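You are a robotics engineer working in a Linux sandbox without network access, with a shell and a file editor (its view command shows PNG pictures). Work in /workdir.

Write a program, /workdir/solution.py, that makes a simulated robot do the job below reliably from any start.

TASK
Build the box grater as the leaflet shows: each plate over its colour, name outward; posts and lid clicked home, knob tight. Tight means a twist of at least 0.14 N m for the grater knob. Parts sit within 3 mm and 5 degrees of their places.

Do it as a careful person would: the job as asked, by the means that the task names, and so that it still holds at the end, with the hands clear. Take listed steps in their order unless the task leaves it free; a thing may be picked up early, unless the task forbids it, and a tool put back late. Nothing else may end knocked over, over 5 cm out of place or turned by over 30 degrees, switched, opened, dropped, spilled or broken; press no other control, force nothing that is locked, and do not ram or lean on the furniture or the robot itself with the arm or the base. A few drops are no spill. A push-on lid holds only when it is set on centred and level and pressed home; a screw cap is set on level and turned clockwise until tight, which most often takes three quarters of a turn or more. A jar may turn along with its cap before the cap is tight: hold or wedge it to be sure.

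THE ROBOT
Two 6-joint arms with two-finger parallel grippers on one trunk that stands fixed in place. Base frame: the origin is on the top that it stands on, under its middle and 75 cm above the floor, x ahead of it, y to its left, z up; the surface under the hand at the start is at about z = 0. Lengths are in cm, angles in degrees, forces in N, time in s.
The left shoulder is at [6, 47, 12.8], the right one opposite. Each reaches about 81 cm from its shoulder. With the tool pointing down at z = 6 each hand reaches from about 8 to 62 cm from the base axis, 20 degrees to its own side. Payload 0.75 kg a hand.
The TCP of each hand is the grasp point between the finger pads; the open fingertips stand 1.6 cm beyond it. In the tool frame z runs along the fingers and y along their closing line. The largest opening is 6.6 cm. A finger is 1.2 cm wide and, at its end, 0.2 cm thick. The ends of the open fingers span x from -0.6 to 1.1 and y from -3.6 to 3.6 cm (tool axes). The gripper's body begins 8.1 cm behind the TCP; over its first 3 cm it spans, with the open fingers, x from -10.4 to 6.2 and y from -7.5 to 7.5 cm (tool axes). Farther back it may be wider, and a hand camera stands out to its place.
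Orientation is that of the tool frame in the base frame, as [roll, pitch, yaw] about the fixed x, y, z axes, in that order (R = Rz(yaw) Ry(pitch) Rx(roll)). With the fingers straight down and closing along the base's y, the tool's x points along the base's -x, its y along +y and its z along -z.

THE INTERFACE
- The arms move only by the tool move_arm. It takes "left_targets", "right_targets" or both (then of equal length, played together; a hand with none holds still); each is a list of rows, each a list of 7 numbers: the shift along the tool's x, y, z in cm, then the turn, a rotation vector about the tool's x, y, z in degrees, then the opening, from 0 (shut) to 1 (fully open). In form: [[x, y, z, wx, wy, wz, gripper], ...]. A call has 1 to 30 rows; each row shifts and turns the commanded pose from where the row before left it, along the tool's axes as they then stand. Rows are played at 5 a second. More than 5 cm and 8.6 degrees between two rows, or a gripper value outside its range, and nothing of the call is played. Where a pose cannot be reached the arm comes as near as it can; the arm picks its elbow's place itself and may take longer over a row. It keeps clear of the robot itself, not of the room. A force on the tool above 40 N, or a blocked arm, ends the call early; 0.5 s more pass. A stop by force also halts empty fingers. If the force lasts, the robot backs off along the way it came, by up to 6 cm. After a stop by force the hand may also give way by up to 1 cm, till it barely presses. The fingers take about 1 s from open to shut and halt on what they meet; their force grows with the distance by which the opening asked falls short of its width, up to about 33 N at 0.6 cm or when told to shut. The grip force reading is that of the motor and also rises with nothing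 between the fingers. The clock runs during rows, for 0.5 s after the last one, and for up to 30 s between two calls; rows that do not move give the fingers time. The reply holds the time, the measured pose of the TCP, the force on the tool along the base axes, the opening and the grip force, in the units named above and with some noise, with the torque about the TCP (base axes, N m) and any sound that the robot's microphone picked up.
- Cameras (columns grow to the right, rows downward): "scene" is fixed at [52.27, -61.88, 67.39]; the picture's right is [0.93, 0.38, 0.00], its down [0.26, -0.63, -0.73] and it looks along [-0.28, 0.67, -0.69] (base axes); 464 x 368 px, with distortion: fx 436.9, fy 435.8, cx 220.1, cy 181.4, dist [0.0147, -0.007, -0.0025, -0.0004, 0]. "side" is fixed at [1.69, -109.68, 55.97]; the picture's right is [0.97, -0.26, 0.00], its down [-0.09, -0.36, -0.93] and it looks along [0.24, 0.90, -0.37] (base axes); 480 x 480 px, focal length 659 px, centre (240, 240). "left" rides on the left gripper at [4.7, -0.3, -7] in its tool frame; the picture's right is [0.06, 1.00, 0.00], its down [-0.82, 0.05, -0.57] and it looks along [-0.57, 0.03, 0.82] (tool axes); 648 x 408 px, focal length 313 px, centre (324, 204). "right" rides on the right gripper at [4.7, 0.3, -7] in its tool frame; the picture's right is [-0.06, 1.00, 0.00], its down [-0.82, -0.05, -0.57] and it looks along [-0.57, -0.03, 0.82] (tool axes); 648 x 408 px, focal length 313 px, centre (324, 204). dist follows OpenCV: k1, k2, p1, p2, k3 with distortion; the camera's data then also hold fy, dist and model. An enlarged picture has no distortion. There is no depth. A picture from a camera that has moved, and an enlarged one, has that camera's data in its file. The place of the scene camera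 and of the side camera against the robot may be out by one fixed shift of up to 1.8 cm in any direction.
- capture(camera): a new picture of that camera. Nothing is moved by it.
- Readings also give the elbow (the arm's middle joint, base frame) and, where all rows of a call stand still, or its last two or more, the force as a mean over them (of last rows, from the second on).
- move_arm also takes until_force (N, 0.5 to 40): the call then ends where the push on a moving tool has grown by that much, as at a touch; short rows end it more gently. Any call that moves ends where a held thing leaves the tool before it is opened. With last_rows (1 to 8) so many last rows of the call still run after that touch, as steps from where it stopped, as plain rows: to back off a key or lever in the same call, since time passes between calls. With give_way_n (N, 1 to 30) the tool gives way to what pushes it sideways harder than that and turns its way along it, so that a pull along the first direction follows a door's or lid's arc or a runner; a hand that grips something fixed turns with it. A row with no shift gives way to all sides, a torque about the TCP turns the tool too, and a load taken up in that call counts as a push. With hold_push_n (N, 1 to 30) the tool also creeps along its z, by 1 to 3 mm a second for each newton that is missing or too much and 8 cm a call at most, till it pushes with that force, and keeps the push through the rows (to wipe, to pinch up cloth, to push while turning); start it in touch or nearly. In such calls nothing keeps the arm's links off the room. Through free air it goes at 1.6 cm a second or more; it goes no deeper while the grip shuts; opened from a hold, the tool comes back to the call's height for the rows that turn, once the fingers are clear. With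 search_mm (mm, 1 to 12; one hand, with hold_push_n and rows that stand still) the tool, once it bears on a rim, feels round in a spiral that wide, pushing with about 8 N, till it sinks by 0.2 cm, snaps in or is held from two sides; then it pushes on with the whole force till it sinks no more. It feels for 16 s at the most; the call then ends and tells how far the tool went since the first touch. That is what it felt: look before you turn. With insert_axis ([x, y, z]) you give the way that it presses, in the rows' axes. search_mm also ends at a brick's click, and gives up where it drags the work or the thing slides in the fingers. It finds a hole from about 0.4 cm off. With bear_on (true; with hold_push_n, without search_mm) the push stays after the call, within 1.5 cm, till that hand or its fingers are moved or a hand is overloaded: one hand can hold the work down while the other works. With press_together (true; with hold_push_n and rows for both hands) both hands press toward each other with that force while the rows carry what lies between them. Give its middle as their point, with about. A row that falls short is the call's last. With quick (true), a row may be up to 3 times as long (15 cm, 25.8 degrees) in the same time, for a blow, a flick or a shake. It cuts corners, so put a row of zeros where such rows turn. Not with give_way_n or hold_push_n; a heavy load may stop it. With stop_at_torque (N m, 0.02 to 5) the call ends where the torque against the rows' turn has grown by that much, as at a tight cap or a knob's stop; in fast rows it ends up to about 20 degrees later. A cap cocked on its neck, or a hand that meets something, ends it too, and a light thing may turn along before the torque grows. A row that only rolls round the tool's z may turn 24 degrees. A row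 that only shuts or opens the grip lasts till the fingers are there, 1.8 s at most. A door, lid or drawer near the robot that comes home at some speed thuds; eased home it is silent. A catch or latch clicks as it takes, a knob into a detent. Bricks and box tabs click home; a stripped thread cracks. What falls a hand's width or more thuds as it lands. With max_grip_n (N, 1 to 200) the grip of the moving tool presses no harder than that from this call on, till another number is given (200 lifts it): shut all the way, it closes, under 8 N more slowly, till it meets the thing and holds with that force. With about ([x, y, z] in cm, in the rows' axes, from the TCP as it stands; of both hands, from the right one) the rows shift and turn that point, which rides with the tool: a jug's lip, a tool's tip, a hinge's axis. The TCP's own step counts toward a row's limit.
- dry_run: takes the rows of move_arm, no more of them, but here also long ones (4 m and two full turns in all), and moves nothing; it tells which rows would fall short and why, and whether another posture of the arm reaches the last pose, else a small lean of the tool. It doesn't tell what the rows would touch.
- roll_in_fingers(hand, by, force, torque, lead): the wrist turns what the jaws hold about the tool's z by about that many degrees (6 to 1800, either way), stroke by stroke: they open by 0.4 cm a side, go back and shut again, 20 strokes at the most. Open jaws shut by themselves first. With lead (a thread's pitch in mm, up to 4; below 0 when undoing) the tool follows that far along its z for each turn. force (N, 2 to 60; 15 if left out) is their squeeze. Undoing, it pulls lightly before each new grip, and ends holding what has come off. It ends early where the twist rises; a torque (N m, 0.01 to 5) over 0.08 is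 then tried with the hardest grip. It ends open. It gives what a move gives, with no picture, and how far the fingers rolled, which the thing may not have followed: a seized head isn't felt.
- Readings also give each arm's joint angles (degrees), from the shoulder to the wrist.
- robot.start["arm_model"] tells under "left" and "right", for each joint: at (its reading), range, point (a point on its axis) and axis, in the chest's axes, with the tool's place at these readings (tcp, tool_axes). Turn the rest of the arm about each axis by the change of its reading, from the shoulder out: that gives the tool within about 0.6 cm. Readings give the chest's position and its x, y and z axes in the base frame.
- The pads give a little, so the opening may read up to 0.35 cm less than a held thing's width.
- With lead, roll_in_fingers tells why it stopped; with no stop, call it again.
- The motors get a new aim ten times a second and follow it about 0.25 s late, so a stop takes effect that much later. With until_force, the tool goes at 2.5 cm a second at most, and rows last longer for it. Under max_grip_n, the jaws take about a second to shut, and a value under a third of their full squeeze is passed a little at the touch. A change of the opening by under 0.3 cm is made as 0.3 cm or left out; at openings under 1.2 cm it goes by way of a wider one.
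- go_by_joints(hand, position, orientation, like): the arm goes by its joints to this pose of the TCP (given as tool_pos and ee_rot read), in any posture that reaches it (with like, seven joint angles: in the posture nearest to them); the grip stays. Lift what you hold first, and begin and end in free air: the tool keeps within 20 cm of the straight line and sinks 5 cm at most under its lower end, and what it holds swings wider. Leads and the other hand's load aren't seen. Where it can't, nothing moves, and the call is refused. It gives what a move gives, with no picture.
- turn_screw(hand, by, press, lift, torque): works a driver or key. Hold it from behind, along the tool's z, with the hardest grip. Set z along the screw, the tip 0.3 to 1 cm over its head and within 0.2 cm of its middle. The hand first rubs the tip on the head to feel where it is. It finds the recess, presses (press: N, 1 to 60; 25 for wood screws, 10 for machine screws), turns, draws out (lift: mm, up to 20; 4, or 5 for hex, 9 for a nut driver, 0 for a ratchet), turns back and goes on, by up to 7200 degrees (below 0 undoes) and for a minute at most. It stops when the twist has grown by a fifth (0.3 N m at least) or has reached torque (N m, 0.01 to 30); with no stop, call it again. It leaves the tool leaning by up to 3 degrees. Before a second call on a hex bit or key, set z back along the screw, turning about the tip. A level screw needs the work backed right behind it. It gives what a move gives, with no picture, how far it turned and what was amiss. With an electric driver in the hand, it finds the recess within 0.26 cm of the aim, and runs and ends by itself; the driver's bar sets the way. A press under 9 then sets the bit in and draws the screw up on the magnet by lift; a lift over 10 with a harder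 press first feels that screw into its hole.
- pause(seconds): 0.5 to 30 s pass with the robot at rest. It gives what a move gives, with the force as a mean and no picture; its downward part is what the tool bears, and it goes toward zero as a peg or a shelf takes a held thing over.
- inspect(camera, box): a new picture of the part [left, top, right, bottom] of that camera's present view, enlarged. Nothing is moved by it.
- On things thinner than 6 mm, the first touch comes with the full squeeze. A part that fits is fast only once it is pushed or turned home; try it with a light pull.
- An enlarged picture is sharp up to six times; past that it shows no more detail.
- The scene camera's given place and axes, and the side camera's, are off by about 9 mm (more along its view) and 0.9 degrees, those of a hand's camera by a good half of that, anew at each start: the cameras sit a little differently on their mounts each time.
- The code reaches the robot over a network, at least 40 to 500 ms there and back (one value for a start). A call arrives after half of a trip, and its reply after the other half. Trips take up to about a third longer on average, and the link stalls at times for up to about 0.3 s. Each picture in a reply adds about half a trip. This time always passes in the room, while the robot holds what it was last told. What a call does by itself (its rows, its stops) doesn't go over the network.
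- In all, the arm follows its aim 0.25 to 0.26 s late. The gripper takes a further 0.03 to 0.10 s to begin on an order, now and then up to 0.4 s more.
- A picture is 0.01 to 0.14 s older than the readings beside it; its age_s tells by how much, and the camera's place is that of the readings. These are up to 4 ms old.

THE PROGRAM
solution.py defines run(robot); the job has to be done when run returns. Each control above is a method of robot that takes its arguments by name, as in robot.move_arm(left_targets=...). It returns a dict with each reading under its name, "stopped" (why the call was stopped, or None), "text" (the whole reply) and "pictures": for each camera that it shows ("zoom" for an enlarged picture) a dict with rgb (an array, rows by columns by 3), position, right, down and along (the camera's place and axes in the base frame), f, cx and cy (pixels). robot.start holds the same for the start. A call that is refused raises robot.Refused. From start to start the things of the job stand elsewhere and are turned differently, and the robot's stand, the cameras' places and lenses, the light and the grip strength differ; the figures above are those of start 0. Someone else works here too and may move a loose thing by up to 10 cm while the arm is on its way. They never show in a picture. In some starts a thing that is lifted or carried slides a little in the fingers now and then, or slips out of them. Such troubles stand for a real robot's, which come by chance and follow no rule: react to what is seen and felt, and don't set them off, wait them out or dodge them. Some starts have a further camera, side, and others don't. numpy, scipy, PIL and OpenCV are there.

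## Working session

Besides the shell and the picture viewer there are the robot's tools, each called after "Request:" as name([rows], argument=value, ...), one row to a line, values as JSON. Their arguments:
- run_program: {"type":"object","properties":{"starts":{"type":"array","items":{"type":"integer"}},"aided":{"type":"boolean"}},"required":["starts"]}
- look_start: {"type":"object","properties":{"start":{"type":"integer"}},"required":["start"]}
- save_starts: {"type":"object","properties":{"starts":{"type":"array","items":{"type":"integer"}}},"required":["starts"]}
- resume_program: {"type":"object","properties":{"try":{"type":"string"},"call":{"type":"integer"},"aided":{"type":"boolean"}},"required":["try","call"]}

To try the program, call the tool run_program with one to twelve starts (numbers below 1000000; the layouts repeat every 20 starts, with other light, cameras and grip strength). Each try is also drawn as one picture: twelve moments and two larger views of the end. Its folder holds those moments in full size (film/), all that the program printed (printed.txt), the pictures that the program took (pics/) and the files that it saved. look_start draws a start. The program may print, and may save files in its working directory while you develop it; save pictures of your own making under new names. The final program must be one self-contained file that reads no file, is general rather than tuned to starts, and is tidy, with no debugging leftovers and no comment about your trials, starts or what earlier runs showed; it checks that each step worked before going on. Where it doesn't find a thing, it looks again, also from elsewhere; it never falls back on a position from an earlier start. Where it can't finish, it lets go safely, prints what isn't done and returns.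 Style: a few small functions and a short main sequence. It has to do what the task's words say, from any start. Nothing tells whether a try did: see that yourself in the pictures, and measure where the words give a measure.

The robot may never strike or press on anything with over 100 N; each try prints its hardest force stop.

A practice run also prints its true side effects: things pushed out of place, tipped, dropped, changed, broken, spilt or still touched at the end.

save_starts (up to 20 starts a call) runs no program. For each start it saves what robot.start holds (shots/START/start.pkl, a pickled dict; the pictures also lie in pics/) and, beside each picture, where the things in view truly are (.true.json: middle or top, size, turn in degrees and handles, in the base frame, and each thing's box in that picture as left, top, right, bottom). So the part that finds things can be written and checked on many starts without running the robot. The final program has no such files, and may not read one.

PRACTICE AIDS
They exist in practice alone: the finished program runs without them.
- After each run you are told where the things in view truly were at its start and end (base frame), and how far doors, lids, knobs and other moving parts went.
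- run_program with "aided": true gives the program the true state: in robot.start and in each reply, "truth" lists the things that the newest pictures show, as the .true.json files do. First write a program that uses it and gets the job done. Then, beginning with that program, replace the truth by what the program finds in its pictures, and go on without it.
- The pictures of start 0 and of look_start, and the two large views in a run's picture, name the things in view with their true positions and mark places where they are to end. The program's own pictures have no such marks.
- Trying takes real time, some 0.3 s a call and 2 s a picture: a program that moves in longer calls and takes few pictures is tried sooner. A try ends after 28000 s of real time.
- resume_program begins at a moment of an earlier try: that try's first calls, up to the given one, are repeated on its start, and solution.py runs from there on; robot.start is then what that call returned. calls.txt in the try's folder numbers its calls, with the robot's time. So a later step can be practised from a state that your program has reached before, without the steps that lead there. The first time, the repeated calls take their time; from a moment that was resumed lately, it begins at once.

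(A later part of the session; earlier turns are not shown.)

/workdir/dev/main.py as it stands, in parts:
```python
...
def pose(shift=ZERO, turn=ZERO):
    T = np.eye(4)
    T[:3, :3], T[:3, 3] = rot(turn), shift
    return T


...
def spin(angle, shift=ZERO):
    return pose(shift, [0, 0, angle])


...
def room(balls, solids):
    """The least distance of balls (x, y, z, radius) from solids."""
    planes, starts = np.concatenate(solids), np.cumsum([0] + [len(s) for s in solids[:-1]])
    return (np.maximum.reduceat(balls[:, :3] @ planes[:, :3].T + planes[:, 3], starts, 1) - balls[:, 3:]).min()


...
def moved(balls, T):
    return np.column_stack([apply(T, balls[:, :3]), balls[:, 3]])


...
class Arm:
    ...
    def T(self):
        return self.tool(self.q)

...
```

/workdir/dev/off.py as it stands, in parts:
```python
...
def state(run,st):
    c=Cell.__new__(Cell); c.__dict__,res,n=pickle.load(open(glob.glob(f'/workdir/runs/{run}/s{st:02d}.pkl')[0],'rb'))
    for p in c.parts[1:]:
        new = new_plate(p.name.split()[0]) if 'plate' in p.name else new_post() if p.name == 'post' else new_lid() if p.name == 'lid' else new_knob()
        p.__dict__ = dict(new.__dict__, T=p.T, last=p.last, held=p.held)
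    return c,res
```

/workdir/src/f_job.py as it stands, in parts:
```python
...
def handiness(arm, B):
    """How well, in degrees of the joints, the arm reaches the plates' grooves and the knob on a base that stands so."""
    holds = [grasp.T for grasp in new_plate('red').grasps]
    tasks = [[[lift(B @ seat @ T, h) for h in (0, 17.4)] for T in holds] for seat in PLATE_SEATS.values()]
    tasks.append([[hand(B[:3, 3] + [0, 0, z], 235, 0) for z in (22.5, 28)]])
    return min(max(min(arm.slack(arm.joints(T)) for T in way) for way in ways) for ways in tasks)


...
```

Request:
run_program(starts=[102,104,114,108,116,117,118,119])

```text
start 102: the program ran to its end; ended at 1344 s after 509 calls; force stops 0; side effects: none; picture: runs/061_start102/film.png
truly, at the start (base frame, cm): grater base middle [26.0, -7.0, 1.5], turned -90.0 degrees; coarse grating plate middle [32.5, -26.5, 7.3], turned -87.0 degrees; medium grating plate middle [20.6, -27.2, 7.3], turned -87.0 degrees; fine grating plate middle [38.5, -26.2, 7.3], turned -87.0 degrees; zest grating plate middle [26.6, -26.8, 7.3], turned -87.0 degrees; grooved post middle [38.0, 22.1, 8.8], turned -90.0 degrees; grooved post middle [38.0, 17.1, 8.8], turned -90.0 degrees; grooved post middle [38.0, 12.1, 8.8], turned -90.0 degrees; grooved post middle [38.0, 7.1, 8.8], turned -90.0 degrees; grater lid middle [24.5, 10.6, 3.0], turned -90.0 degrees; grater knob middle [11.6, 32.8, 1.9], turned -150.0 degrees; grater frame board middle [29.5, 14.6, 1.4], turned -90.0 degrees; grater plate board middle [30.0, -30.7, 1.4], turned -87.0 degrees; grater leaflet middle [56.5, -4.1, 13.3], turned -89.0 degrees
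truly, at the end (base frame, cm): grater base middle [26.1, -7.2, 1.5], turned -80.0 degrees; coarse grating plate middle [21.7, -7.9, 9.5], turned -80.0 degrees; medium grating plate middle [26.9, -11.5, 9.5], turned 10.0 degrees; fine grating plate middle [30.6, -6.5, 9.5], turned 100.0 degrees; zest grating plate middle [25.3, -2.6, 9.5], turned -170.0 degrees; grooved post middle [22.4, -12.3, 9.4], turned -81.0 degrees; grooved post middle [31.3, -10.8, 9.4], turned -80.0 degrees; grooved post middle [20.9, -3.5, 9.4], turned -80.0 degrees; grooved post middle [29.8, -2.0, 9.4], turned -81.0 degrees; grater lid middle [26.1, -7.2, 18.8], turned -81.0 degrees; grater knob middle [26.1, -7.2, 21.7], turned -96.0 degrees; grater plate board middle [30.0, -30.7, 1.4], turned -87.0 degrees; grater frame board middle [29.5, 14.6, 1.4], turned -90.0 degrees; checked towel middle [59.1, 40.4, 1.9], its own corners [[55.2, 50.6, 0.1], [49.9, 41.1, 0.1], [66.9, 35.1, 1.0], [67.2, 38.5, 0.1]], 22% lying open; grater leaflet middle [56.5, -4.1, 13.3], turned -89.0 degrees
[119 277s] TROUBLE install post Trouble('forgot')
[134 349s] TROUBLE install post Trouble('forgot')
[168 460s] TROUBLE install post Trouble('forgot')
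[203 572s] TROUBLE install blue plate Trouble('forgot')
[239 679s] TROUBLE install blue plate Trouble('forgot')
[343 944s] TROUBLE install lid Trouble('forgot')
[379 1033s] TROUBLE install lid Trouble('forgot')
[424 1147s] TROUBLE install knob Trouble('forgot')
The grater is built.
[509 1344s] END real 2510 cpu 310

start 104: the program ran to its end; ended at 1056 s after 454 calls; force stops 0; side effects: none; picture: runs/061_start104/film.png
truly, at the start (base frame, cm): grater base middle [31.8, -5.8, 1.5], turned -88.0 degrees; coarse grating plate middle [37.9, -26.2, 7.3], turned -93.0 degrees; medium grating plate middle [25.9, -25.6, 7.3], turned -93.0 degrees; fine grating plate middle [43.9, -26.5, 7.3], turned -93.0 degrees; zest grating plate middle [31.9, -25.9, 7.3], turned -93.0 degrees; grooved post middle [42.7, 22.2, 8.8], turned -89.0 degrees; grooved post middle [42.7, 17.2, 8.8], turned -89.0 degrees; grooved post middle [42.8, 12.2, 8.8], turned -89.0 degrees; grooved post middle [42.8, 7.2, 8.8], turned -89.0 degrees; grater lid middle [29.3, 10.6, 3.0], turned -89.0 degrees; grater knob middle [40.4, 34.8, 1.9], turned 104.0 degrees; grater frame board middle [34.3, 14.6, 1.4], turned -89.0 degrees; grater plate board middle [35.0, -30.1, 1.4], turned -93.0 degrees; grater leaflet middle [61.7, -10.7, 13.3], turned -92.0 degrees
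truly, at the end (base frame, cm): grater base middle [31.8, -5.8, 1.5], turned -74.0 degrees; coarse grating plate middle [27.5, -7.0, 9.5], turned -74.0 degrees; medium grating plate middle [33.1, -10.1, 9.5], turned 16.0 degrees; fine grating plate middle [36.1, -4.6, 9.5], turned 106.0 degrees; zest grating plate middle [30.6, -1.4, 9.5], turned -164.0 degrees; grooved post middle [28.7, -11.4, 9.4], turned -74.0 degrees; grooved post middle [37.4, -8.9, 9.4], turned -73.0 degrees; grooved post middle [26.3, -2.7, 9.4], turned -74.0 degrees; grooved post middle [34.9, -0.2, 9.4], turned -73.0 degrees; grater lid middle [31.8, -5.8, 18.8], turned -74.0 degrees; grater knob middle [31.8, -5.8, 21.7], turned -87.0 degrees; grater plate board middle [35.0, -30.1, 1.4], turned -93.0 degrees; grater frame board middle [34.3, 14.6, 1.4], turned -89.0 degrees; grater leaflet middle [61.7, -10.7, 13.3], turned -92.0 degrees; checked towel middle [64.1, 40.4, 1.9], its own corners [[60.2, 50.6, 0.1], [54.9, 41.1, 0.1], [71.9, 35.1, 1.0], [72.2, 38.5, 0.1]], 22% lying open
[97 211s] TROUBLE install post Trouble('forgot')
[155 370s] TROUBLE install post Trouble('forgot')
[189 478s] TROUBLE install post Trouble('forgot')
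The grater is built.
[454 1056s] END real 1814 cpu 179

start 114: the program ran to its end; ended at 1265 s after 467 calls; force stops 0; side effects: none; picture: runs/061_start114/film.png
truly, at the start (base frame, cm): grater base middle [26.7, -11.5, 1.5], turned -86.0 degrees; coarse grating plate middle [33.5, -30.9, 7.3], turned -90.0 degrees; medium grating plate middle [21.5, -30.9, 7.3], turned -90.0 degrees; fine grating plate middle [39.5, -31.0, 7.3], turned -90.0 degrees; zest grating plate middle [27.5, -30.9, 7.3], turned -90.0 degrees; grooved post middle [39.0, 17.6, 8.8], turned -87.0 degrees; grooved post middle [39.2, 12.6, 8.8], turned -87.0 degrees; grooved post middle [39.5, 7.6, 8.8], turned -87.0 degrees; grooved post middle [39.7, 2.6, 8.8], turned -87.0 degrees; grater lid middle [21.4, 6.7, 3.0], turned -170.0 degrees; grater knob middle [30.1, 29.7, 1.9], turned -163.0 degrees; grater frame board middle [30.8, 9.6, 1.4], turned -87.0 degrees; grater leaflet middle [57.0, -11.6, 13.3], turned -91.0 degrees; grater plate board middle [30.8, -34.9, 1.4], turned -90.0 degrees; checked towel middle [59.1, 35.4, 1.9], its own corners [[55.2, 45.6, 0.1], [49.9, 36.1, 0.1], [66.9, 30.1, 1.0], [67.2, 33.5, 0.1]], 22% lying open
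truly, at the end (base frame, cm): grater base middle [26.6, -11.4, 1.5], turned -92.0 degrees; coarse grating plate middle [22.1, -11.2, 9.5], turned -91.0 degrees; medium grating plate middle [26.4, -15.9, 9.5], turned -1.0 degrees; fine grating plate middle [31.1, -11.5, 9.5], turned 89.0 degrees; zest grating plate middle [26.7, -6.9, 9.5], turned 178.0 degrees; grooved post middle [21.9, -15.8, 9.4], turned -92.0 degrees; grooved post middle [30.9, -16.1, 9.4], turned -92.0 degrees; grooved post middle [22.2, -6.8, 9.4], turned -91.0 degrees; grooved post middle [31.2, -7.1, 9.4], turned -92.0 degrees; grater lid middle [26.6, -11.4, 18.8], turned -92.0 degrees; grater knob middle [26.6, -11.4, 21.7], turned 164.0 degrees; grater plate board middle [30.8, -34.9, 1.4], turned -90.0 degrees; grater frame board middle [30.8, 9.7, 1.4], turned -87.0 degrees; grater leaflet middle [57.0, -11.6, 13.3], turned -91.0 degrees; checked towel middle [59.1, 35.4, 1.9], its own corners [[55.2, 45.6, 0.1], [49.9, 36.1, 0.1], [66.9, 30.1, 1.0], [67.2, 33.5, 0.1]], 22% lying open
[78 194s] TROUBLE install post Trouble('forgot')
[111 306s] TROUBLE install post Trouble('forgot')
[170 483s] TROUBLE install post Trouble('forgot')
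[207 606s] TROUBLE install blue plate Trouble('forgot')
[247 717s] TROUBLE install orange plate Trouble('forgot')
[315 888s] TROUBLE install lid Trouble('forgot')
The grater is built.
[467 1264s] END real 2185 cpu 240

start 108: the program ran to its end; ended at 270 s after 105 calls; force stops 2, the hardest at 44 N; side effects: none; picture: runs/061_start108/film.png
truly, at the start (base frame, cm): grater base middle [31.0, -12.0, 1.5], turned -90.0 degrees; coarse grating plate middle [39.1, -31.0, 7.3], turned -90.0 degrees; medium grating plate middle [27.1, -30.9, 7.3], turned -90.0 degrees; fine grating plate middle [45.1, -31.0, 7.3], turned -90.0 degrees; zest grating plate middle [33.1, -31.0, 7.3], turned -90.0 degrees; grooved post middle [41.9, 16.2, 8.8], turned -91.0 degrees; grooved post middle [41.8, 11.2, 8.8], turned -91.0 degrees; grooved post middle [41.7, 6.2, 8.8], turned -91.0 degrees; grooved post middle [41.6, 1.2, 8.8], turned -91.0 degrees; grater lid middle [25.8, 22.0, 2.8], turned -119.0 degrees; grater knob middle [44.4, 28.1, 1.9], turned -26.0 degrees; grater frame board middle [33.3, 8.8, 1.4], turned -91.0 degrees; grater plate board middle [36.4, -35.0, 1.4], turned -90.0 degrees; grater leaflet middle [62.0, -12.9, 13.3], turned -89.0 degrees
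truly, at the end (base frame, cm): grater base middle [30.7, -12.2, 1.5], turned -87.0 degrees; coarse grating plate middle [39.1, -31.0, 7.3], turned -90.0 degrees; medium grating plate middle [27.7, -30.9, 7.3], turned -90.0 degrees; fine grating plate middle [45.1, -31.0, 7.3], turned -90.0 degrees; zest grating plate middle [33.1, -31.0, 7.3], turned -90.0 degrees; grooved post middle [38.2, 32.1, 0.9], turned -171.0 degrees; grooved post middle [32.8, -18.7, 3.9], turned -120.0 degrees; grooved post middle [27.4, -1.4, 11.3], turned -102.0 degrees; grooved post middle [25.3, -23.7, 3.8], turned 94.0 degrees; grater lid middle [28.4, 44.6, 2.0], turned 87.0 degrees; grater knob middle [44.4, 28.1, 1.9], turned -26.0 degrees; grater plate board middle [36.4, -35.0, 1.4], turned -90.0 degrees; grater leaflet middle [62.0, -12.9, 13.3], turned -89.0 degrees; checked towel middle [64.1, 35.4, 1.9], its own corners [[60.2, 45.6, 0.1], [54.9, 36.1, 0.1], [71.9, 30.1, 1.0], [72.2, 33.5, 0.1]], 22% lying open; grater frame board middle [19.9, 1.1, 3.4], turned -102.0 degrees
[55 125s] TROUBLE install post Trouble('forgot')
[71 197s] TROUBLE install post Trouble('stopped in row 25 (left hand): the force on the tool passed its limit at 44 N (the readings are from after the stop); the commanded pose is now the mea
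[74 202s] TROUBLE install post Trouble('stopped in row 7 (left hand): the force on the tool passed its limit at 40 N (the readings are from after the stop); the commanded pose is now the meas
[84 224s] TROUBLE install post Trouble('the post is not over its place')
[90 234s] TROUBLE install post Trouble('the post is not where it was')
[91 236s] TROUBLE install post Trouble('no room for the hand')
[92 238s] TROUBLE install post Trouble('no room for the hand')
[93 240s] TROUBLE install post Trouble('no room for the hand')
[94 242s] TROUBLE install post Trouble('no room for the hand')
[97 247s] TROUBLE install post Trouble('no room for the hand')
Stopped: no room for the hand. Not done: post, post, post, post, lid, knob, blue plate, yellow plate, red plate, orange plate
[105 270s] END real 495 cpu 80

start 116: the program ran to its end; ended at 711 s after 276 calls; force stops 0; side effects: grater left is still touched; picture: runs/061_start116/film.png
truly, at the start (base frame, cm): grater base middle [26.0, -12.0, 1.5], turned -90.0 degrees; coarse grating plate middle [33.1, -31.2, 7.3], turned -88.0 degrees; medium grating plate middle [21.1, -31.7, 7.3], turned -88.0 degrees; fine grating plate middle [39.1, -30.9, 7.3], turned -88.0 degrees; zest grating plate middle [27.1, -31.4, 7.3], turned -88.0 degrees; grooved post middle [37.3, 16.3, 8.8], turned -92.0 degrees; grooved post middle [37.2, 11.3, 8.8], turned -92.0 degrees; grooved post middle [37.0, 6.3, 8.8], turned -92.0 degrees; grooved post middle [36.8, 1.3, 8.8], turned -92.0 degrees; grater lid middle [23.4, 5.3, 3.0], turned -92.0 degrees; grater knob middle [18.9, 27.5, 1.9], turned -25.0 degrees; grater frame board middle [28.6, 9.1, 1.4], turned -92.0 degrees; grater plate board middle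 [30.5, -35.3, 1.4], turned -88.0 degrees; grater leaflet middle [55.1, -18.0, 13.3], turned -90.0 degrees; checked towel middle [59.1, 35.4, 1.9], its own corners [[55.2, 45.6, 0.1], [49.8, 36.1, 0.1], [66.9, 30.1, 1.0], [67.2, 33.5, 0.1]], 22% lying open
truly, at the end (base frame, cm): grater base middle [25.9, -11.9, 1.5], turned -90.0 degrees; coarse grating plate middle [33.1, -31.2, 7.3], turned -88.0 degrees; medium grating plate middle [21.1, -31.7, 7.3], turned -88.0 degrees; fine grating plate middle [39.1, -30.9, 7.3], turned -88.0 degrees; zest grating plate middle [27.1, -31.4, 7.3], turned -88.0 degrees; grooved post middle [21.3, -16.4, 9.4], turned -90.0 degrees; grooved post middle [30.3, -16.4, 9.4], turned -91.0 degrees; grooved post middle [20.8, -8.7, 9.6], turned -98.0 degrees; grooved post middle [26.5, -9.8, 12.1], turned -86.0 degrees; grater lid middle [11.6, -7.1, 7.1], turned -85.0 degrees; grater knob middle [20.4, 32.2, 2.1], turned 72.0 degrees; grater plate board middle [30.5, -35.3, 1.4], turned -88.0 degrees; grater leaflet middle [55.1, -18.0, 13.3], turned -90.0 degrees; checked towel middle [59.1, 35.4, 1.9], its own corners [[55.2, 45.6, 0.1], [49.8, 36.1, 0.1], [66.9, 30.1, 1.0], [67.2, 33.5, 0.1]], 22% lying open; grater frame board middle [16.4, -3.0, 5.2], turned -86.0 degrees
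[97 238s] TROUBLE install post Trouble('the post does not go in')
[114 274s] TROUBLE install post Trouble('forgot')
[127 347s] TROUBLE install post Trouble('forgot')
[150 440s] TROUBLE install post Trouble('the post is not over its place')
[167 478s] TROUBLE install post Trouble('the post does not go in')
[175 496s] TROUBLE install post Trouble('the post is not over its place')
[193 537s] TROUBLE install post Trouble('the post does not go in')
[229 617s] TROUBLE install post Trouble('the post does not click')
[240 638s] TROUBLE install post Trouble('the post does not click')
[251 659s] TROUBLE install post Trouble('the post does not click')
[262 679s] TROUBLE install post Trouble('the post does not click')
[273 700s] TROUBLE install post Trouble('the post does not click')
Stopped: the post does not click. Not done: post, post, lid, knob, blue plate, yellow plate, red plate, orange plate
[276 711s] END real 1374 cpu 131

start 117: the program ran to its end; ended at 1358 s after 525 calls; force stops 0; side effects: none; picture: runs/061_start117/film.png
truly, at the start (base frame, cm): grater base middle [26.0, -2.0, 1.5], turned -90.0 degrees; coarse grating plate middle [34.3, -21.0, 7.3], turned -92.0 degrees; medium grating plate middle [22.3, -20.6, 7.3], turned -92.0 degrees; fine grating plate middle [40.3, -21.3, 7.3], turned -92.0 degrees; zest grating plate middle [28.3, -20.8, 7.3], turned -92.0 degrees; grooved post middle [38.0, 27.1, 8.8], turned -90.0 degrees; grooved post middle [38.0, 22.1, 8.8], turned -90.0 degrees; grooved post middle [38.0, 17.1, 8.8], turned -90.0 degrees; grooved post middle [38.0, 12.1, 8.8], turned -90.0 degrees; grater lid middle [25.7, 19.0, 3.0], turned -14.0 degrees; grater knob middle [19.3, 36.0, 1.9], turned 111.0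 degrees; grater frame board middle [29.5, 19.6, 1.4], turned -90.0 degrees; grater plate board middle [31.4, -24.9, 1.4], turned -92.0 degrees; grater leaflet middle [56.9, -1.8, 13.3], turned -90.0 degrees; checked towel middle [59.1, 45.4, 1.9], its own corners [[55.2, 55.6, 0.1], [49.9, 46.1, 0.1], [66.9, 40.1, 1.0], [67.2, 43.5, 0.1]], 22% lying open
truly, at the end (base frame, cm): grater base middle [27.7, -4.5, 1.5], turned -86.0 degrees; coarse grating plate middle [23.2, -4.7, 9.5], turned -86.0 degrees; medium grating plate middle [27.9, -8.9, 9.5], turned 4.0 degrees; fine grating plate middle [32.2, -4.2, 9.5], turned 94.0 degrees; zest grating plate middle [27.4, 0.1, 9.5], turned -177.0 degrees; grooved post middle [23.5, -9.2, 9.4], turned -86.0 degrees; grooved post middle [32.5, -8.7, 9.4], turned -86.0 degrees; grooved post middle [22.9, -0.3, 9.4], turned -86.0 degrees; grooved post middle [31.9, 0.3, 9.4], turned -86.0 degrees; grater lid middle [27.7, -4.5, 18.8], turned 4.0 degrees; grater knob middle [27.7, -4.5, 21.7], turned -65.0 degrees; grater plate board middle [31.4, -24.9, 1.4], turned -92.0 degrees; grater frame board middle [29.5, 19.7, 1.4], turned -90.0 degrees; checked towel middle [59.1, 45.4, 1.9], its own corners [[55.2, 55.6, 0.1], [49.9, 46.1, 0.1], [66.9, 40.1, 1.0], [67.2, 43.5, 0.1]], 22% lying open; grater leaflet middle [56.9, -1.8, 13.3], turned -90.0 degrees
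[99 231s] TROUBLE install post Trouble('forgot')
[130 332s] TROUBLE install post Trouble('forgot')
[143 400s] TROUBLE install post Trouble('forgot')
[202 556s] TROUBLE install blue plate Trouble('forgot')
[240 663s] TROUBLE install blue plate Trouble('forgot')
[327 860s] TROUBLE install red plate Trouble('forgot')
[340 908s] TROUBLE install lid Trouble('forgot')
[372 992s] TROUBLE install lid Trouble('forgot')
[407 1083s] TROUBLE install knob Trouble('forgot')
[424 1134s] TROUBLE install knob Trouble('forgot')
The grater is built.
[525 1358s] END real 2554 cpu 315

start 118: the program ran to its end; ended at 1182 s after 463 calls; force stops 0; side effects: none; picture: runs/061_start118/film.png
truly, at the start (base frame, cm): grater base middle [31.0, -12.0, 1.5], turned -90.0 degrees; coarse grating plate middle [37.5, -30.1, 7.3], turned -88.0 degrees; medium grating plate middle [25.5, -30.6, 7.3], turned -88.0 degrees; fine grating plate middle [43.5, -29.9, 7.3], turned -88.0 degrees; zest grating plate middle [31.5, -30.3, 7.3], turned -88.0 degrees; grooved post middle [43.0, 17.1, 8.8], turned -90.0 degrees; grooved post middle [43.0, 12.1, 8.8], turned -90.0 degrees; grooved post middle [43.0, 7.1, 8.8], turned -90.0 degrees; grooved post middle [43.0, 2.1, 8.8], turned -90.0 degrees; grater lid middle [20.3, 7.1, 2.8], turned -80.0 degrees; grater knob middle [39.8, 24.7, 1.9], turned 96.0 degrees; grater frame board middle [34.5, 9.6, 1.4], turned -90.0 degrees; grater plate board middle [34.9, -34.2, 1.4], turned -88.0 degrees; grater leaflet middle [61.5, -20.5, 13.3], turned -91.0 degrees; checked towel middle [64.1, 35.4, 1.9], its own corners [[60.2, 45.6, 0.1], [54.9, 36.1, 0.1], [71.9, 30.1, 1.0], [72.2, 33.5, 0.1]], 22% lying open
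truly, at the end (base frame, cm): grater base middle [31.0, -12.1, 1.5], turned -95.0 degrees; coarse grating plate middle [26.5, -11.8, 9.5], turned -94.0 degrees; medium grating plate middle [30.7, -16.6, 9.5], turned -4.0 degrees; fine grating plate middle [35.4, -12.4, 9.5], turned 86.0 degrees; zest grating plate middle [31.4, -7.7, 9.5], turned 175.0 degrees; grooved post middle [26.1, -16.3, 9.4], turned -95.0 degrees; grooved post middle [35.1, -17.0, 9.4], turned -94.0 degrees; grooved post middle [26.8, -7.3, 9.4], turned -94.0 degrees; grooved post middle [35.8, -8.0, 9.4], turned -94.0 degrees; grater lid middle [31.0, -12.1, 18.8], turned -4.0 degrees; grater knob middle [31.0, -12.1, 21.7], turned 92.0 degrees; grater plate board middle [34.9, -34.2, 1.4], turned -88.0 degrees; grater leaflet middle [61.5, -20.5, 13.3], turned -91.0 degrees; grater frame board middle [34.5, 9.6, 1.4], turned -90.0 degrees; checked towel middle [64.1, 35.4, 1.9], its own corners [[60.2, 45.6, 0.1], [54.9, 36.1, 0.1], [71.9, 30.1, 1.0], [72.2, 33.5, 0.1]], 22% lying open
[80 189s] TROUBLE install post Trouble('forgot')
[144 364s] TROUBLE install post Trouble('forgot')
[180 479s] TROUBLE install blue plate Trouble('forgot')
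[222 598s] TROUBLE install blue plate Trouble('forgot')
[233 649s] TROUBLE install orange plate Trouble('forgot')
[373 973s] TROUBLE install knob Trouble('forgot')
The grater is built.
[463 1182s] END real 2063 cpu 225

start 119: the program ran to its end; ended at 1199 s after 500 calls; force stops 0; side effects: none; picture: runs/061_start119/film.png
truly, at the start (base frame, cm): grater base middle [31.0, -2.0, 1.5], turned -90.0 degrees; coarse grating plate middle [38.7, -20.4, 7.3], turned -92.0 degrees; medium grating plate middle [26.7, -19.9, 7.3], turned -92.0 degrees; fine grating plate middle [44.7, -20.6, 7.3], turned -92.0 degrees; zest grating plate middle [32.7, -20.1, 7.3], turned -92.0 degrees; grooved post middle [43.0, 27.1, 8.8], turned -90.0 degrees; grooved post middle [43.0, 22.1, 8.8], turned -90.0 degrees; grooved post middle [43.0, 17.1, 8.8], turned -90.0 degrees; grooved post middle [43.0, 12.1, 8.8], turned -90.0 degrees; grater lid middle [29.6, 20.7, 3.0], turned 113.0 degrees; grater knob middle [41.9, 39.2, 1.9], turned 23.0 degrees; grater plate board middle [35.8, -24.3, 1.4], turned -92.0 degrees; grater frame board middle [34.5, 19.6, 1.4], turned -90.0 degrees; grater leaflet middle [61.7, 5.0, 13.3], turned -92.0 degrees
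truly, at the end (base frame, cm): grater base middle [28.0, -5.3, 1.5], turned -87.0 degrees; coarse grating plate middle [23.5, -5.6, 9.5], turned -86.0 degrees; medium grating plate middle [28.3, -9.8, 9.5], turned 3.0 degrees; fine grating plate middle [32.5, -5.0, 9.5], turned 94.0 degrees; zest grating plate middle [27.7, -0.8, 9.5], turned -177.0 degrees; grooved post middle [23.8, -10.1, 9.4], turned -86.0 degrees; grooved post middle [32.8, -9.5, 9.4], turned -87.0 degrees; grooved post middle [23.3, -1.1, 9.4], turned -87.0 degrees; grooved post middle [32.2, -0.6, 9.4], turned -87.0 degrees; grater lid middle [28.0, -5.3, 18.8], turned -176.0 degrees; grater knob middle [28.0, -5.3, 21.7], turned -120.0 degrees; grater plate board middle [35.7, -24.7, 1.4], turned -91.0 degrees; grater frame board middle [34.5, 19.6, 1.4], turned -90.0 degrees
[116 270s] TROUBLE install post Trouble('forgot')
[150 387s] TROUBLE install post Trouble('the post does not go in')
[285 668s] TROUBLE install yellow plate Trouble('forgot')
[323 766s] TROUBLE install red plate Trouble('forgot')
[360 871s] TROUBLE install knob Trouble('forgot')
[406 982s] TROUBLE install knob Trouble('forgot')
The grater is built.
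[500 1199s] END real 2182 cpu 179
```

```bash
cd /workdir; grep -n -A22 "STEP 4" runs/061_start108/log.txt | cut -c1-190; echo; grep -A16 "STEP 6" runs/061_start116/log.txt | cut -c1-190; grep -h "fallen post" runs/061_*/log.txt | awk 'NR%2==0' | cut -c1-150
```

```text
55:[51 115s] STEP 4 install post
56-[52 119s]  take post left z [-0.02 -0.77 -0.64] x [ 0.02  0.64 -0.77]
57-[55 125s] FORGET post take [42.15 15.77  8.8 ] [ 1.   -0.02  0.  ]
58-[55 125s] TROUBLE install post Trouble('forgot')
59-[59 132s]   fallen post [25, 26] [42.15 15.77  8.8 ] -> [42.09 15.74  8.7 ] z [-0. -0.  1.] 32.1 26.3
60-[63 166s]   fallen post [27, 28] [42.09 15.74  8.7 ] -> [41.75 15.73  8.71] z [-0.01  0.    1.  ] 30.6 11.6
61-[63 166s]  take post left z [-0.26 -0.59 -0.77] x [ 0.32  0.7  -0.64]
62-[66 184s]   fit confirm post [29] [-0.01  0.61  0.13 -0.33 -0.1   3.85] 1.0 51 at [41.55 15.17  0.83]
63-[69 189s]   gap 1.81 grip 23.5
64-[71 197s]    ! ['stopped in row 25 (left hand): the force on the tool passed its limit at 44 N (the readings are from after the stop); the commanded pose is now the measured one']
65-[71 197s] TROUBLE install post Trouble('stopped in row 25 (left hand): the force on the tool passed its limit at 44 N (the readings are from after the stop); the commanded pose is now the
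66-[74 202s]    ! ['stopped in row 7 (left hand): the force on the tool passed its limit at 40 N (the readings are from after the stop); the commanded pose is now the measured one']
67-[74 202s] TROUBLE install post Trouble('stopped in row 7 (left hand): the force on the tool passed its limit at 40 N (the readings are from after the stop); the commanded pose is now the 
68-[78 207s]   fit measure post [30] [-0.1  -0.   -0.01  0.23 -0.06 -0.06] 0.6 20 at [ 26.74 -16.66   6.38]
69-[78 207s]   fit measure post [30] [-0.01 -1.65 -0.13 -1.07 -0.54 -0.22] 0.76 17 at [ 26.66 -15.02   6.26]
70-[78 207s]   fit measure post [30] [-0.13  0.15 -0.48  4.14  0.06 -0.22] 0.53 30 at [ 26.74 -19.11   6.29]
71-[78 207s]   fit measure post [30] [-0.21  0.53 -0.12 -1.18  0.84 -0.18] 0.63 19 at [ 26.85 -14.97   6.39]
72-[78 207s]   fit measure post [30] [ -0.43  -2.57  -0.42 -10.99   1.47  -0.57] 0.61 31 at [ 27.05 -18.85   5.94]
73-[78 207s]   fit measure post [30] [-0.18 -0.49  0.01 -2.49  1.37  0.06] 0.45 20 at [ 26.85 -12.02   7.71]
74-[78 207s]   held [ 1.23  0.09 -0.85  0.56  1.07 -0.17]
75-[81 214s]   fit watch base [31] [-0.36 -0.09 -0.05  0.09 -0.12  3.54] 0.65 54 at [ 30.61 -12.39  -0.05]
76-[83 219s]   fit watch base [32] [-0.29 -0.08  0.07 -0.22 -0.06  2.38] 0.67 70 at [ 30.68 -12.37   0.07]
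77-[83 219s]   fit align post [31, 32] [-0.26 -0.08  0.54  1.12  1.43 -0.04] 0.58 137 at [ 26.74 -16.66   4.56]

[123 325s] STEP 6 install post
[124 340s]  take post left z [-0.03 -0.94 -0.34] x [ 0.01  0.34 -0.94]
[127 347s] FORGET post take [36.91  6.04  8.8 ] [ 1.   -0.04  0.  ]
[127 347s] TROUBLE install post Trouble('forgot')
[131 358s]   fallen post [42, 43] [36.91  6.04  8.8 ] -> [36.94  6.08  8.75] z [-0.  0.  1.] 30.0 27.4
[135 394s]   fallen post [44, 45] [36.94  6.08  8.75] -> [36.57  5.99  8.41] z [-0.  0.  1.] 27.3 9.9
[135 394s]  take post left z [-0.25 -0.59 -0.77] x [ 0.3   0.71 -0.64]
[138 411s]   fit confirm post [46] [ 0.15  0.64  0.46 -0.22 -0.22 -0.48] 0.98 44 at [36.2   5.46  0.86]
[141 416s]   gap 1.94 grip 21.7
[143 424s]    ! ['heard: thud']
[144 424s]   fit measure post [47] [-0.01  0.34  0.08  0.91 -0.69 -0.09] 0.43 30 at [21.29 -8.04  6.26]
[144 424s]   fit measure post [47] [ 0.28  0.78 -0.43  6.81 -2.31 -0.21] 0.41 29 at [21.   -8.48  5.75]
[144 424s]   fit measure post [47] [-0.52 -1.96  0.53 -5.21  4.57  0.15] 1.0 31 at [21.8  -7.91  6.45]
[144 424s]   fit measure post [47] [ -0.27   0.16   0.18 -10.16   1.88   0.04] 0.52 29 at [21.56 -5.66  6.62]
[144 424s]   fit measure post [47] [ -0.63  -4.44   0.12 -19.4    4.61   0.14] 1.0 29 at [21.9  -8.14  5.18]
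[144 424s]   fit measure post [47] [-0.26  0.07 -0.64 -4.47  1.79  0.02] 0.48 33 at [21.56 -3.12  6.78]
[144 424s]   held [ 0.87 -0.17 -0.92 -3.91 -9.77  2.35]
[130 329s]   fallen post [39, 40] [ 31.79 -10.45   9.31] -> [ 31.96 -10.67   9.36] z [0. 0. 1.] 36.2 11.7
[142 393s]   fallen post [44, 45] [38.42 12.01  9.06] -> [38.59 12.05  8.83] z [-0.  0.  1.] 27.3 11.6
[176 503s]   fallen post [54, 55] [38.48  6.92  8.77] -> [38.54  7.    8.79] z [0. 0. 1.] 27.9 10.5
[106 257s]   fallen post [35, 36] [ 28.43 -11.67   9.35] -> [ 28.21 -11.64   9.45] z [-0. -0.  1.] 30.5 11.4
[164 417s]   fallen post [49, 50] [26.15 -2.32  9.13] -> [26.02 -2.83  9.37] z [ 0.01 -0.01  1.  ] 32.7 10.9
[198 522s]   fallen post [58, 59] [34.84 -0.46  9.26] -> [34.83 -0.63  9.31] z [-0.  0.  1.] 32.4 10.1
[63 166s]   fallen post [27, 28] [42.09 15.74  8.7 ] -> [41.75 15.73  8.71] z [-0.01  0.    1.  ] 30.6 11.6
[86 238s]   fallen post [32, 33] [39.25 12.56  8.86] -> [39.34 12.67  8.86] z [-0.  0.  1.] 30.8 11.3
[122 359s]   fallen post [41, 42] [ 31.55 -15.45   9.38] -> [ 31.51 -15.42   9.36] z [-0. -0.  1.] 33.8 11.6
[179 530s]   fallen post [55, 56] [31.11 -6.48  9.26] -> [31.02 -6.52  9.34] z [-0. -0.  1.] 33.1 10.9
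[123 325s]   fallen post [39, 40] [ 30.15 -16.92   9.29] -> [ 30.15 -16.83   9.32] z [0. 0. 1.] 33.8 11.7
[135 394s]   fallen post [44, 45] [36.94  6.08  8.75] -> [36.57  5.99  8.41] z [-0.  0.  1.] 27.3 9.9
[107 272s]   fallen post [35, 36] [38.84 22.04  8.82] -> [38.71 22.16  8.81] z [ 0. -0.  1.] 28.0 10.9
[139 380s]   fallen post [44, 45] [33.59 -8.26  9.42] -> [33.43 -8.3   9.45] z [0.01 0.   1.  ] 36.2 11.5
[151 440s]   fallen post [49, 50] [38.71 17.08  8.82] -> [38.69 17.19  8.83] z [-0. -0.  1.] 26.6 9.6
[88 230s]   fallen post [32, 33] [42.69 12.24  8.7 ] -> [42.57 12.17  8.71] z [ 0. -0.  1.] 28.7 11.4
[152 406s]   fallen post [47, 48] [42.64  2.14  8.68] -> [42.55  2.15  8.75] z [0. 0. 1.] 33.0 10.9
[125 319s]   fallen post [38, 39] [33.4  -9.37  9.28] -> [33.37 -9.44  9.34] z [-0.  0.  1.] 34.5 11.7
```

```bash
cd /workdir; for f in runs/0[345][0-9]_*/log.txt; do case $f in *054_*|*057_*|*058_*|*059_*) continue;; esac; grep -h "TROUBLE" $f | sed "s|^[^]]*] TROUBLE|${f:5:12}|" | cut -c1-110; done | grep -v "on purpose" | awk '{r=$1; $1=""; a[$0]=a[$0]" "r} END{for(k in a) print k, "::", substr(a[k],1,100)}' | sort | cut -c1-200; grep -il "someone\|moved by" runs/*/printed.txt runs/*/calls.txt | head
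```

```text
 in recover Trouble('out of reach') ::  041_start13/ 041_start13/ 041_start13/ 041_start13/
 in recover Trouble('the base is not to be found') ::  040_start3/l 050_start31/ 050_start31/ 050_start31/ 050_start31/
 install blue plate Trouble('the blue plate does not go in') ::  040_start9/l 040_start9/l
 install blue plate Trouble('the blue plate is not over its place') ::  050_start33/
 install blue plate Trouble('the blue plate is not to be found') ::  041_start6/l 041_start6/l 041_start6/l 041_start6/l
 install blue plate Trouble('the blue plate is not where it was') ::  041_start6/l
 install knob Trouble('no hand can take the knob') ::  041_start2/l 041_start2/l 041_start2/l 041_start2/l 041_start2/l
 install knob Trouble('no room for the hand') ::  046_start2/l 046_start2/l 046_start2/l 046_start2/l
 install knob Trouble('the knob does not go in') ::  040_start9/l 055_start34/ 056_start71/ 056_start75/
 install knob Trouble('the knob is not where it was') ::  056_start69/
 install lid Trouble('stopped in row 6 (left hand): the held thing left the tool; the commanded po ::  041_start3/l
 install lid Trouble('the lid is not where it was') ::  055_start45/
 install orange plate Trouble('the orange plate is not over its place') ::  056_start67/
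 install orange plate Trouble('the plate sticks') ::  055_start61/
 install post Trouble('no hand can take the post') ::  051_start30/ 051_start30/ 051_start30/ 052_start30/ 052_start30/ 052_start30/ 052_start30/ 053_star
 install post Trouble('out of reach') ::  041_start13/
 install post Trouble('stopped in row 10 (left hand): the held thing left the tool; the commanded ::  055_start31/
 install post Trouble('stopped in row 4 (left hand): the force on the tool passed its limit at 40 ::  040_start3/l
 install post Trouble('stopped in row 6 (left hand): the held thing left the tool; the commanded p ::  055_start31/
 install post Trouble('stopped in row 7 (left hand): the arm was blocked (upper arm on something o ::  041_start2/l
 install post Trouble('the base is not where it was') ::  040_start3/l 050_start31/
 install post Trouble('the post does not go in') ::  041_start0/l 041_start0/l 041_start0/l 041_start0/l 055_start52/
 install post Trouble('the post has been pushed into the open') ::  055_start31/
 install post Trouble('the post is not in its place') ::  050_start31/
 install post Trouble('the post is not over its place') ::  055_start52/
 install post Trouble('the post is not where it was') ::  040_start0/l
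 install post ValueError('max() iterable argument is empty') ::  040_start0/l
 install red plate Trouble('the plate sticks') ::  055_start31/
 install red plate Trouble('the red plate does not go in') ::  040_start9/l 041_start19/ 050_start32/
 install red plate Trouble('the red plate is not to be found') ::  041_start4/l 041_start4/l 041_start4/l 041_start4/l
 install red plate Trouble('the red plate is not where it was') ::  041_start4/l 043_start4/l
 install yellow plate Trouble('the yellow plate is not over its place') ::  056_start71/
 survey Trouble('the knob is not to be found') ::  040_start2/l 040_start2/l 040_start2/l 041_start17/ 041_start17/ 041_start17/ 041_start17/ 041_star
 survey Trouble('the yellow plate is not to be found') ::  039_start2/l 039_start2/l 039_start2/l 039_start2/l 039_start2/l 039_start2/l 039_start2/l 039_star
```

```bash
cd /workdir; grep -B4 -A8 "knob is not where" runs/056_start69/log.txt | cut -c1-170; grep -B4 -A8 "lid is not where" runs/055_start45/log.txt | cut -c1-170;  grep -A14 "STEP 4" runs/055_start31/log.txt | head -0; grep -B3 -A6 "is not where" runs/043_start4/log.txt | cut -c1-170
```

```text
[297 621s]   fit confirm lid [68] [ 0.03  0.05  0.23 -0.15  0.08  0.39] 0.97 63 at [ 25.19 -11.57  16.62]
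[297 621s] STEP 13 install knob
[297 621s]  take knob left z [-0.61 -0.35 -0.71] x [ 0.62  0.36 -0.7 ]
[299 626s]   fit confirm knob [69] [-0.9  -0.06  0.71  0.11 -1.03 -0.  ] 0.29 52 at [25.9  15.95  1.96]
[299 626s] TROUBLE install knob Trouble('the knob is not where it was')
[301 632s]   find knob 70 [26.8  16.    3.16] [ 22.8   13.19   1.16  77.54  48.07 -95.84] 0.9
[303 636s]   find knob 71 [26.8 16.   0. ] [21.31 10.42  0.99 -5.69 -2.9  -0.05] 1.8
[305 640s]   find knob 72 [21.22 10.6   2.88] [21.13 10.86  1.1  -0.26 -0.71 -0.  ] 0.9
[305 640s]   fit confirm knob [72] [-0.    0.    0.01  0.01  0.   -0.  ] 1.0 44 at [21.13 10.86  1.11]
[305 640s]  take knob left z [-0.7  -0.   -0.72] x [ 0.72 -0.   -0.7 ]
[307 648s]   fit confirm knob [73] [ 0.21 -0.1  -0.18  0.21  0.48 -0.  ] 0.98 47 at [21.34 10.76  0.93]
[310 653s]   gap 4.64 grip 25.4
[313 661s]   fit measure knob [74] [ 0.05 -0.1  -0.06 -0.17  0.21  0.  ] 1.0 51 at [ 25.25 -11.35  23.84]
[265 551s]   fit confirm plate [63] [ 0.06  0.26  0.25  0.42 -0.48  0.07] 0.95 20 at [26.79 -7.42  3.28]
[265 551s] STEP 12 install lid
[266 555s]  take lid left z [-0.59 -0.42 -0.7 ] x [ 0.57  0.4  -0.72]
[268 561s]   fit confirm lid [64] [-0.26  0.88  0.79 -0.9  -3.19 -0.1 ] 0.36 64 at [28.06 19.73  1.31]
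[268 561s] TROUBLE install lid Trouble('the lid is not where it was')
[270 567s]   find lid 65 [28.78 19.16  1.22] [ 31.32  12.73   0.7    0.11   0.76 -56.56] 1.3
[272 570s]   find lid 66 [28.78 19.16  0.  ] [  31.26   12.74    2.38 -157.71   84.77    4.03] 4.1
[274 578s]   find lid 67 [31.24 12.77  1.68] [ 31.38  12.77   0.75  -0.01   0.52 -56.52] 1.2
[274 578s]   fit confirm lid [67] [ 0.    0.   -0.01  0.01 -0.03 -0.  ] 1.0 82 at [31.38 12.77  0.74]
[274 578s]  take lid left z [-0.68 -0.22 -0.7 ] x [ 0.67  0.23 -0.71]
[276 585s]   fit confirm lid [68] [-0.03 -0.07  0.05  0.61 -0.69 -0.04] 0.87 62 at [31.31 12.76  0.79]
[279 590s]   gap 2.48 grip 32.3
[282 597s]   fit measure lid [69] [-0.05  0.02  0.07  0.25  0.22 -0.22] 0.89 53 at [31.42 -7.01 20.2 ]
[240 510s]  take red plate right z [ 0.09  0.21 -0.97] x [ 0.   -0.98 -0.21]
[241 511s]    ! ["right hand out of reach, approached as far as the arm can: row 2 (row 2: the arm would meet the robot's body; short by 0.4 cm and 0.0 degrees)", "right 
[242 511s]   fit confirm plate [61] [0. 0. 0. 0. 0. 0.] 0 0 at [ 38.61 -25.7    0.23]
[242 511s] TROUBLE install red plate Trouble('the red plate is not where it was')
[243 513s]    ! ['right hand out of reach, approached as far as the arm can: row 4 (row 4: the arm is stretched; short by 2.6 cm and 7.0 degrees)', "right joints allow a 
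[243 513s] END real 3 cpu 1
```

```bash
cd /workdir/dev; cat > t27.py <<'E'
from off import *
for run in sorted(glob.glob('/workdir/runs/05[5679]_*')+glob.glob('/workdir/runs/061_*')):
    run=run.split('/')[-1]
    try: cell,res=state(run,3)
    except Exception as e: continue
    base,arm=cell.grater,cell.right; h=handiness(arm,base.T)
    if h>4: continue
    places=[(pose([x,y,0])@base.T@spin(a),np.hypot(x,y)+a/8,x,y,a) for x,y,a in product(range(-3,4),np.arange(0,-3.6,-.5),range(0,29,7))]
    places=[(*p,handiness(arm,p[0])) for p in places if not p[1] or room(moved(base.balls,p[0]),cell.boards)>-.6]
    out=[]
    for cap in (9,4.1,3.7):
        p=max((p for p in places if np.hypot(p[2],p[3])<cap),key=lambda p:min(8,p[5])-.3*p[1]); out.append('(%d %.1f %d: %.1f)'%p[2:])
    print(run,int(run.split('start')[1])%20,base.T[:2,3].round(1),round(h,1),*out)
E
time python3 t27.py
```

```text
055_start52 12 [33.2 -6.6] -5.4 (0 -0.5 7: 8.1) (0 -0.5 7: 8.1) (0 -0.5 7: 8.1)
055_start59 19 [31.6 -2.2] -99 (-3 -3.5 7: 4.6) (-3 -2.5 7: 4.0) (-3 -2.0 7: 1.3)
056_start64 4 [31.6 -6. ] -1.9 (0 0.0 14: 8.7) (0 0.0 14: 8.7) (0 0.0 14: 8.7)
056_start66 6 [34.1 -5.9] -99 (-2 -1.5 0: 8.1) (-2 -1.5 0: 8.1) (-2 -1.5 0: 8.1)
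056_start72 12 [33.3 -6.5] -99 (-1 -1.0 0: 9.2) (-1 -1.0 0: 9.2) (-1 -1.0 0: 9.2)
056_start73 13 [26.9 -0.8] -99 (1 -3.0 21: 2.7) (1 -3.0 21: 2.7) (1 -3.0 21: 2.7)
057_start13 13 [26.5 -0.8] -99 (2 -3.0 21: 4.1) (2 -3.0 21: 4.1) (2 -3.0 21: 4.1)
057_start17 17 [26.5 -1.9] -99 (2 -2.5 7: 3.3) (2 -2.5 7: 3.3) (2 -2.5 7: 3.3)
057_start19 19 [31.4 -2.1] -99 (-3 -3.5 7: 3.9) (-3 -2.5 7: 3.2) (-3 -2.0 7: 0.7)
057_start2 2 [26.3 -7. ] 2.3 (1 -1.0 0: 8.1) (1 -1.0 0: 8.1) (1 -1.0 0: 8.1)
057_start4 4 [31.5 -6. ] -3.1 (0 0.0 14: 8.5) (0 0.0 14: 8.5) (0 0.0 14: 8.5)
057_start6 6 [34.  -5.9] -99 (-2 -1.5 0: 8.2) (-2 -1.5 0: 8.2) (-2 -1.5 0: 8.2)
059_start77 17 [26.6 -1.9] -99 (1 -1.5 21: 3.4) (1 -1.5 21: 3.4) (1 -1.5 21: 3.4)
059_start79 19 [31.6 -2.2] -99 (-3 -3.5 7: 4.1) (-3 -2.5 7: 3.4) (-3 -1.5 14: 2.4)
059_start82 2 [26.2 -7. ] 1.7 (-1 -1.5 0: 8.2) (-1 -1.5 0: 8.2) (-1 -1.5 0: 8.2)
059_start84 4 [31.3 -6. ] 0.3 (0 0.0 14: 9.6) (0 0.0 14: 9.6) (0 0.0 14: 9.6)
059_start86 6 [34.  -5.9] -99 (-1 -2.0 0: 8.0) (-1 -2.0 0: 8.0) (-1 -2.0 0: 8.0)
061_start102 2 [26.4 -7.2] 1.8 (0 0.0 14: 8.0) (0 0.0 14: 8.0) (0 0.0 14: 8.0)
061_start104 4 [31.5 -6. ] -3.3 (0 0.0 14: 8.6) (0 0.0 14: 8.6) (0 0.0 14: 8.6)
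061_start117 17 [26.6 -1.9] -99 (2 -2.5 7: 3.9) (2 -2.5 7: 3.9) (2 -2.5 7: 3.9)
061_start119 19 [31.4 -2.2] -99 (-3 -3.5 7: 4.8) (-3 -2.5 7: 3.3) (-3 -2.0 7: 2.2)
real	0m40.591s
user	0m38.396s
sys	0m0.246s
```

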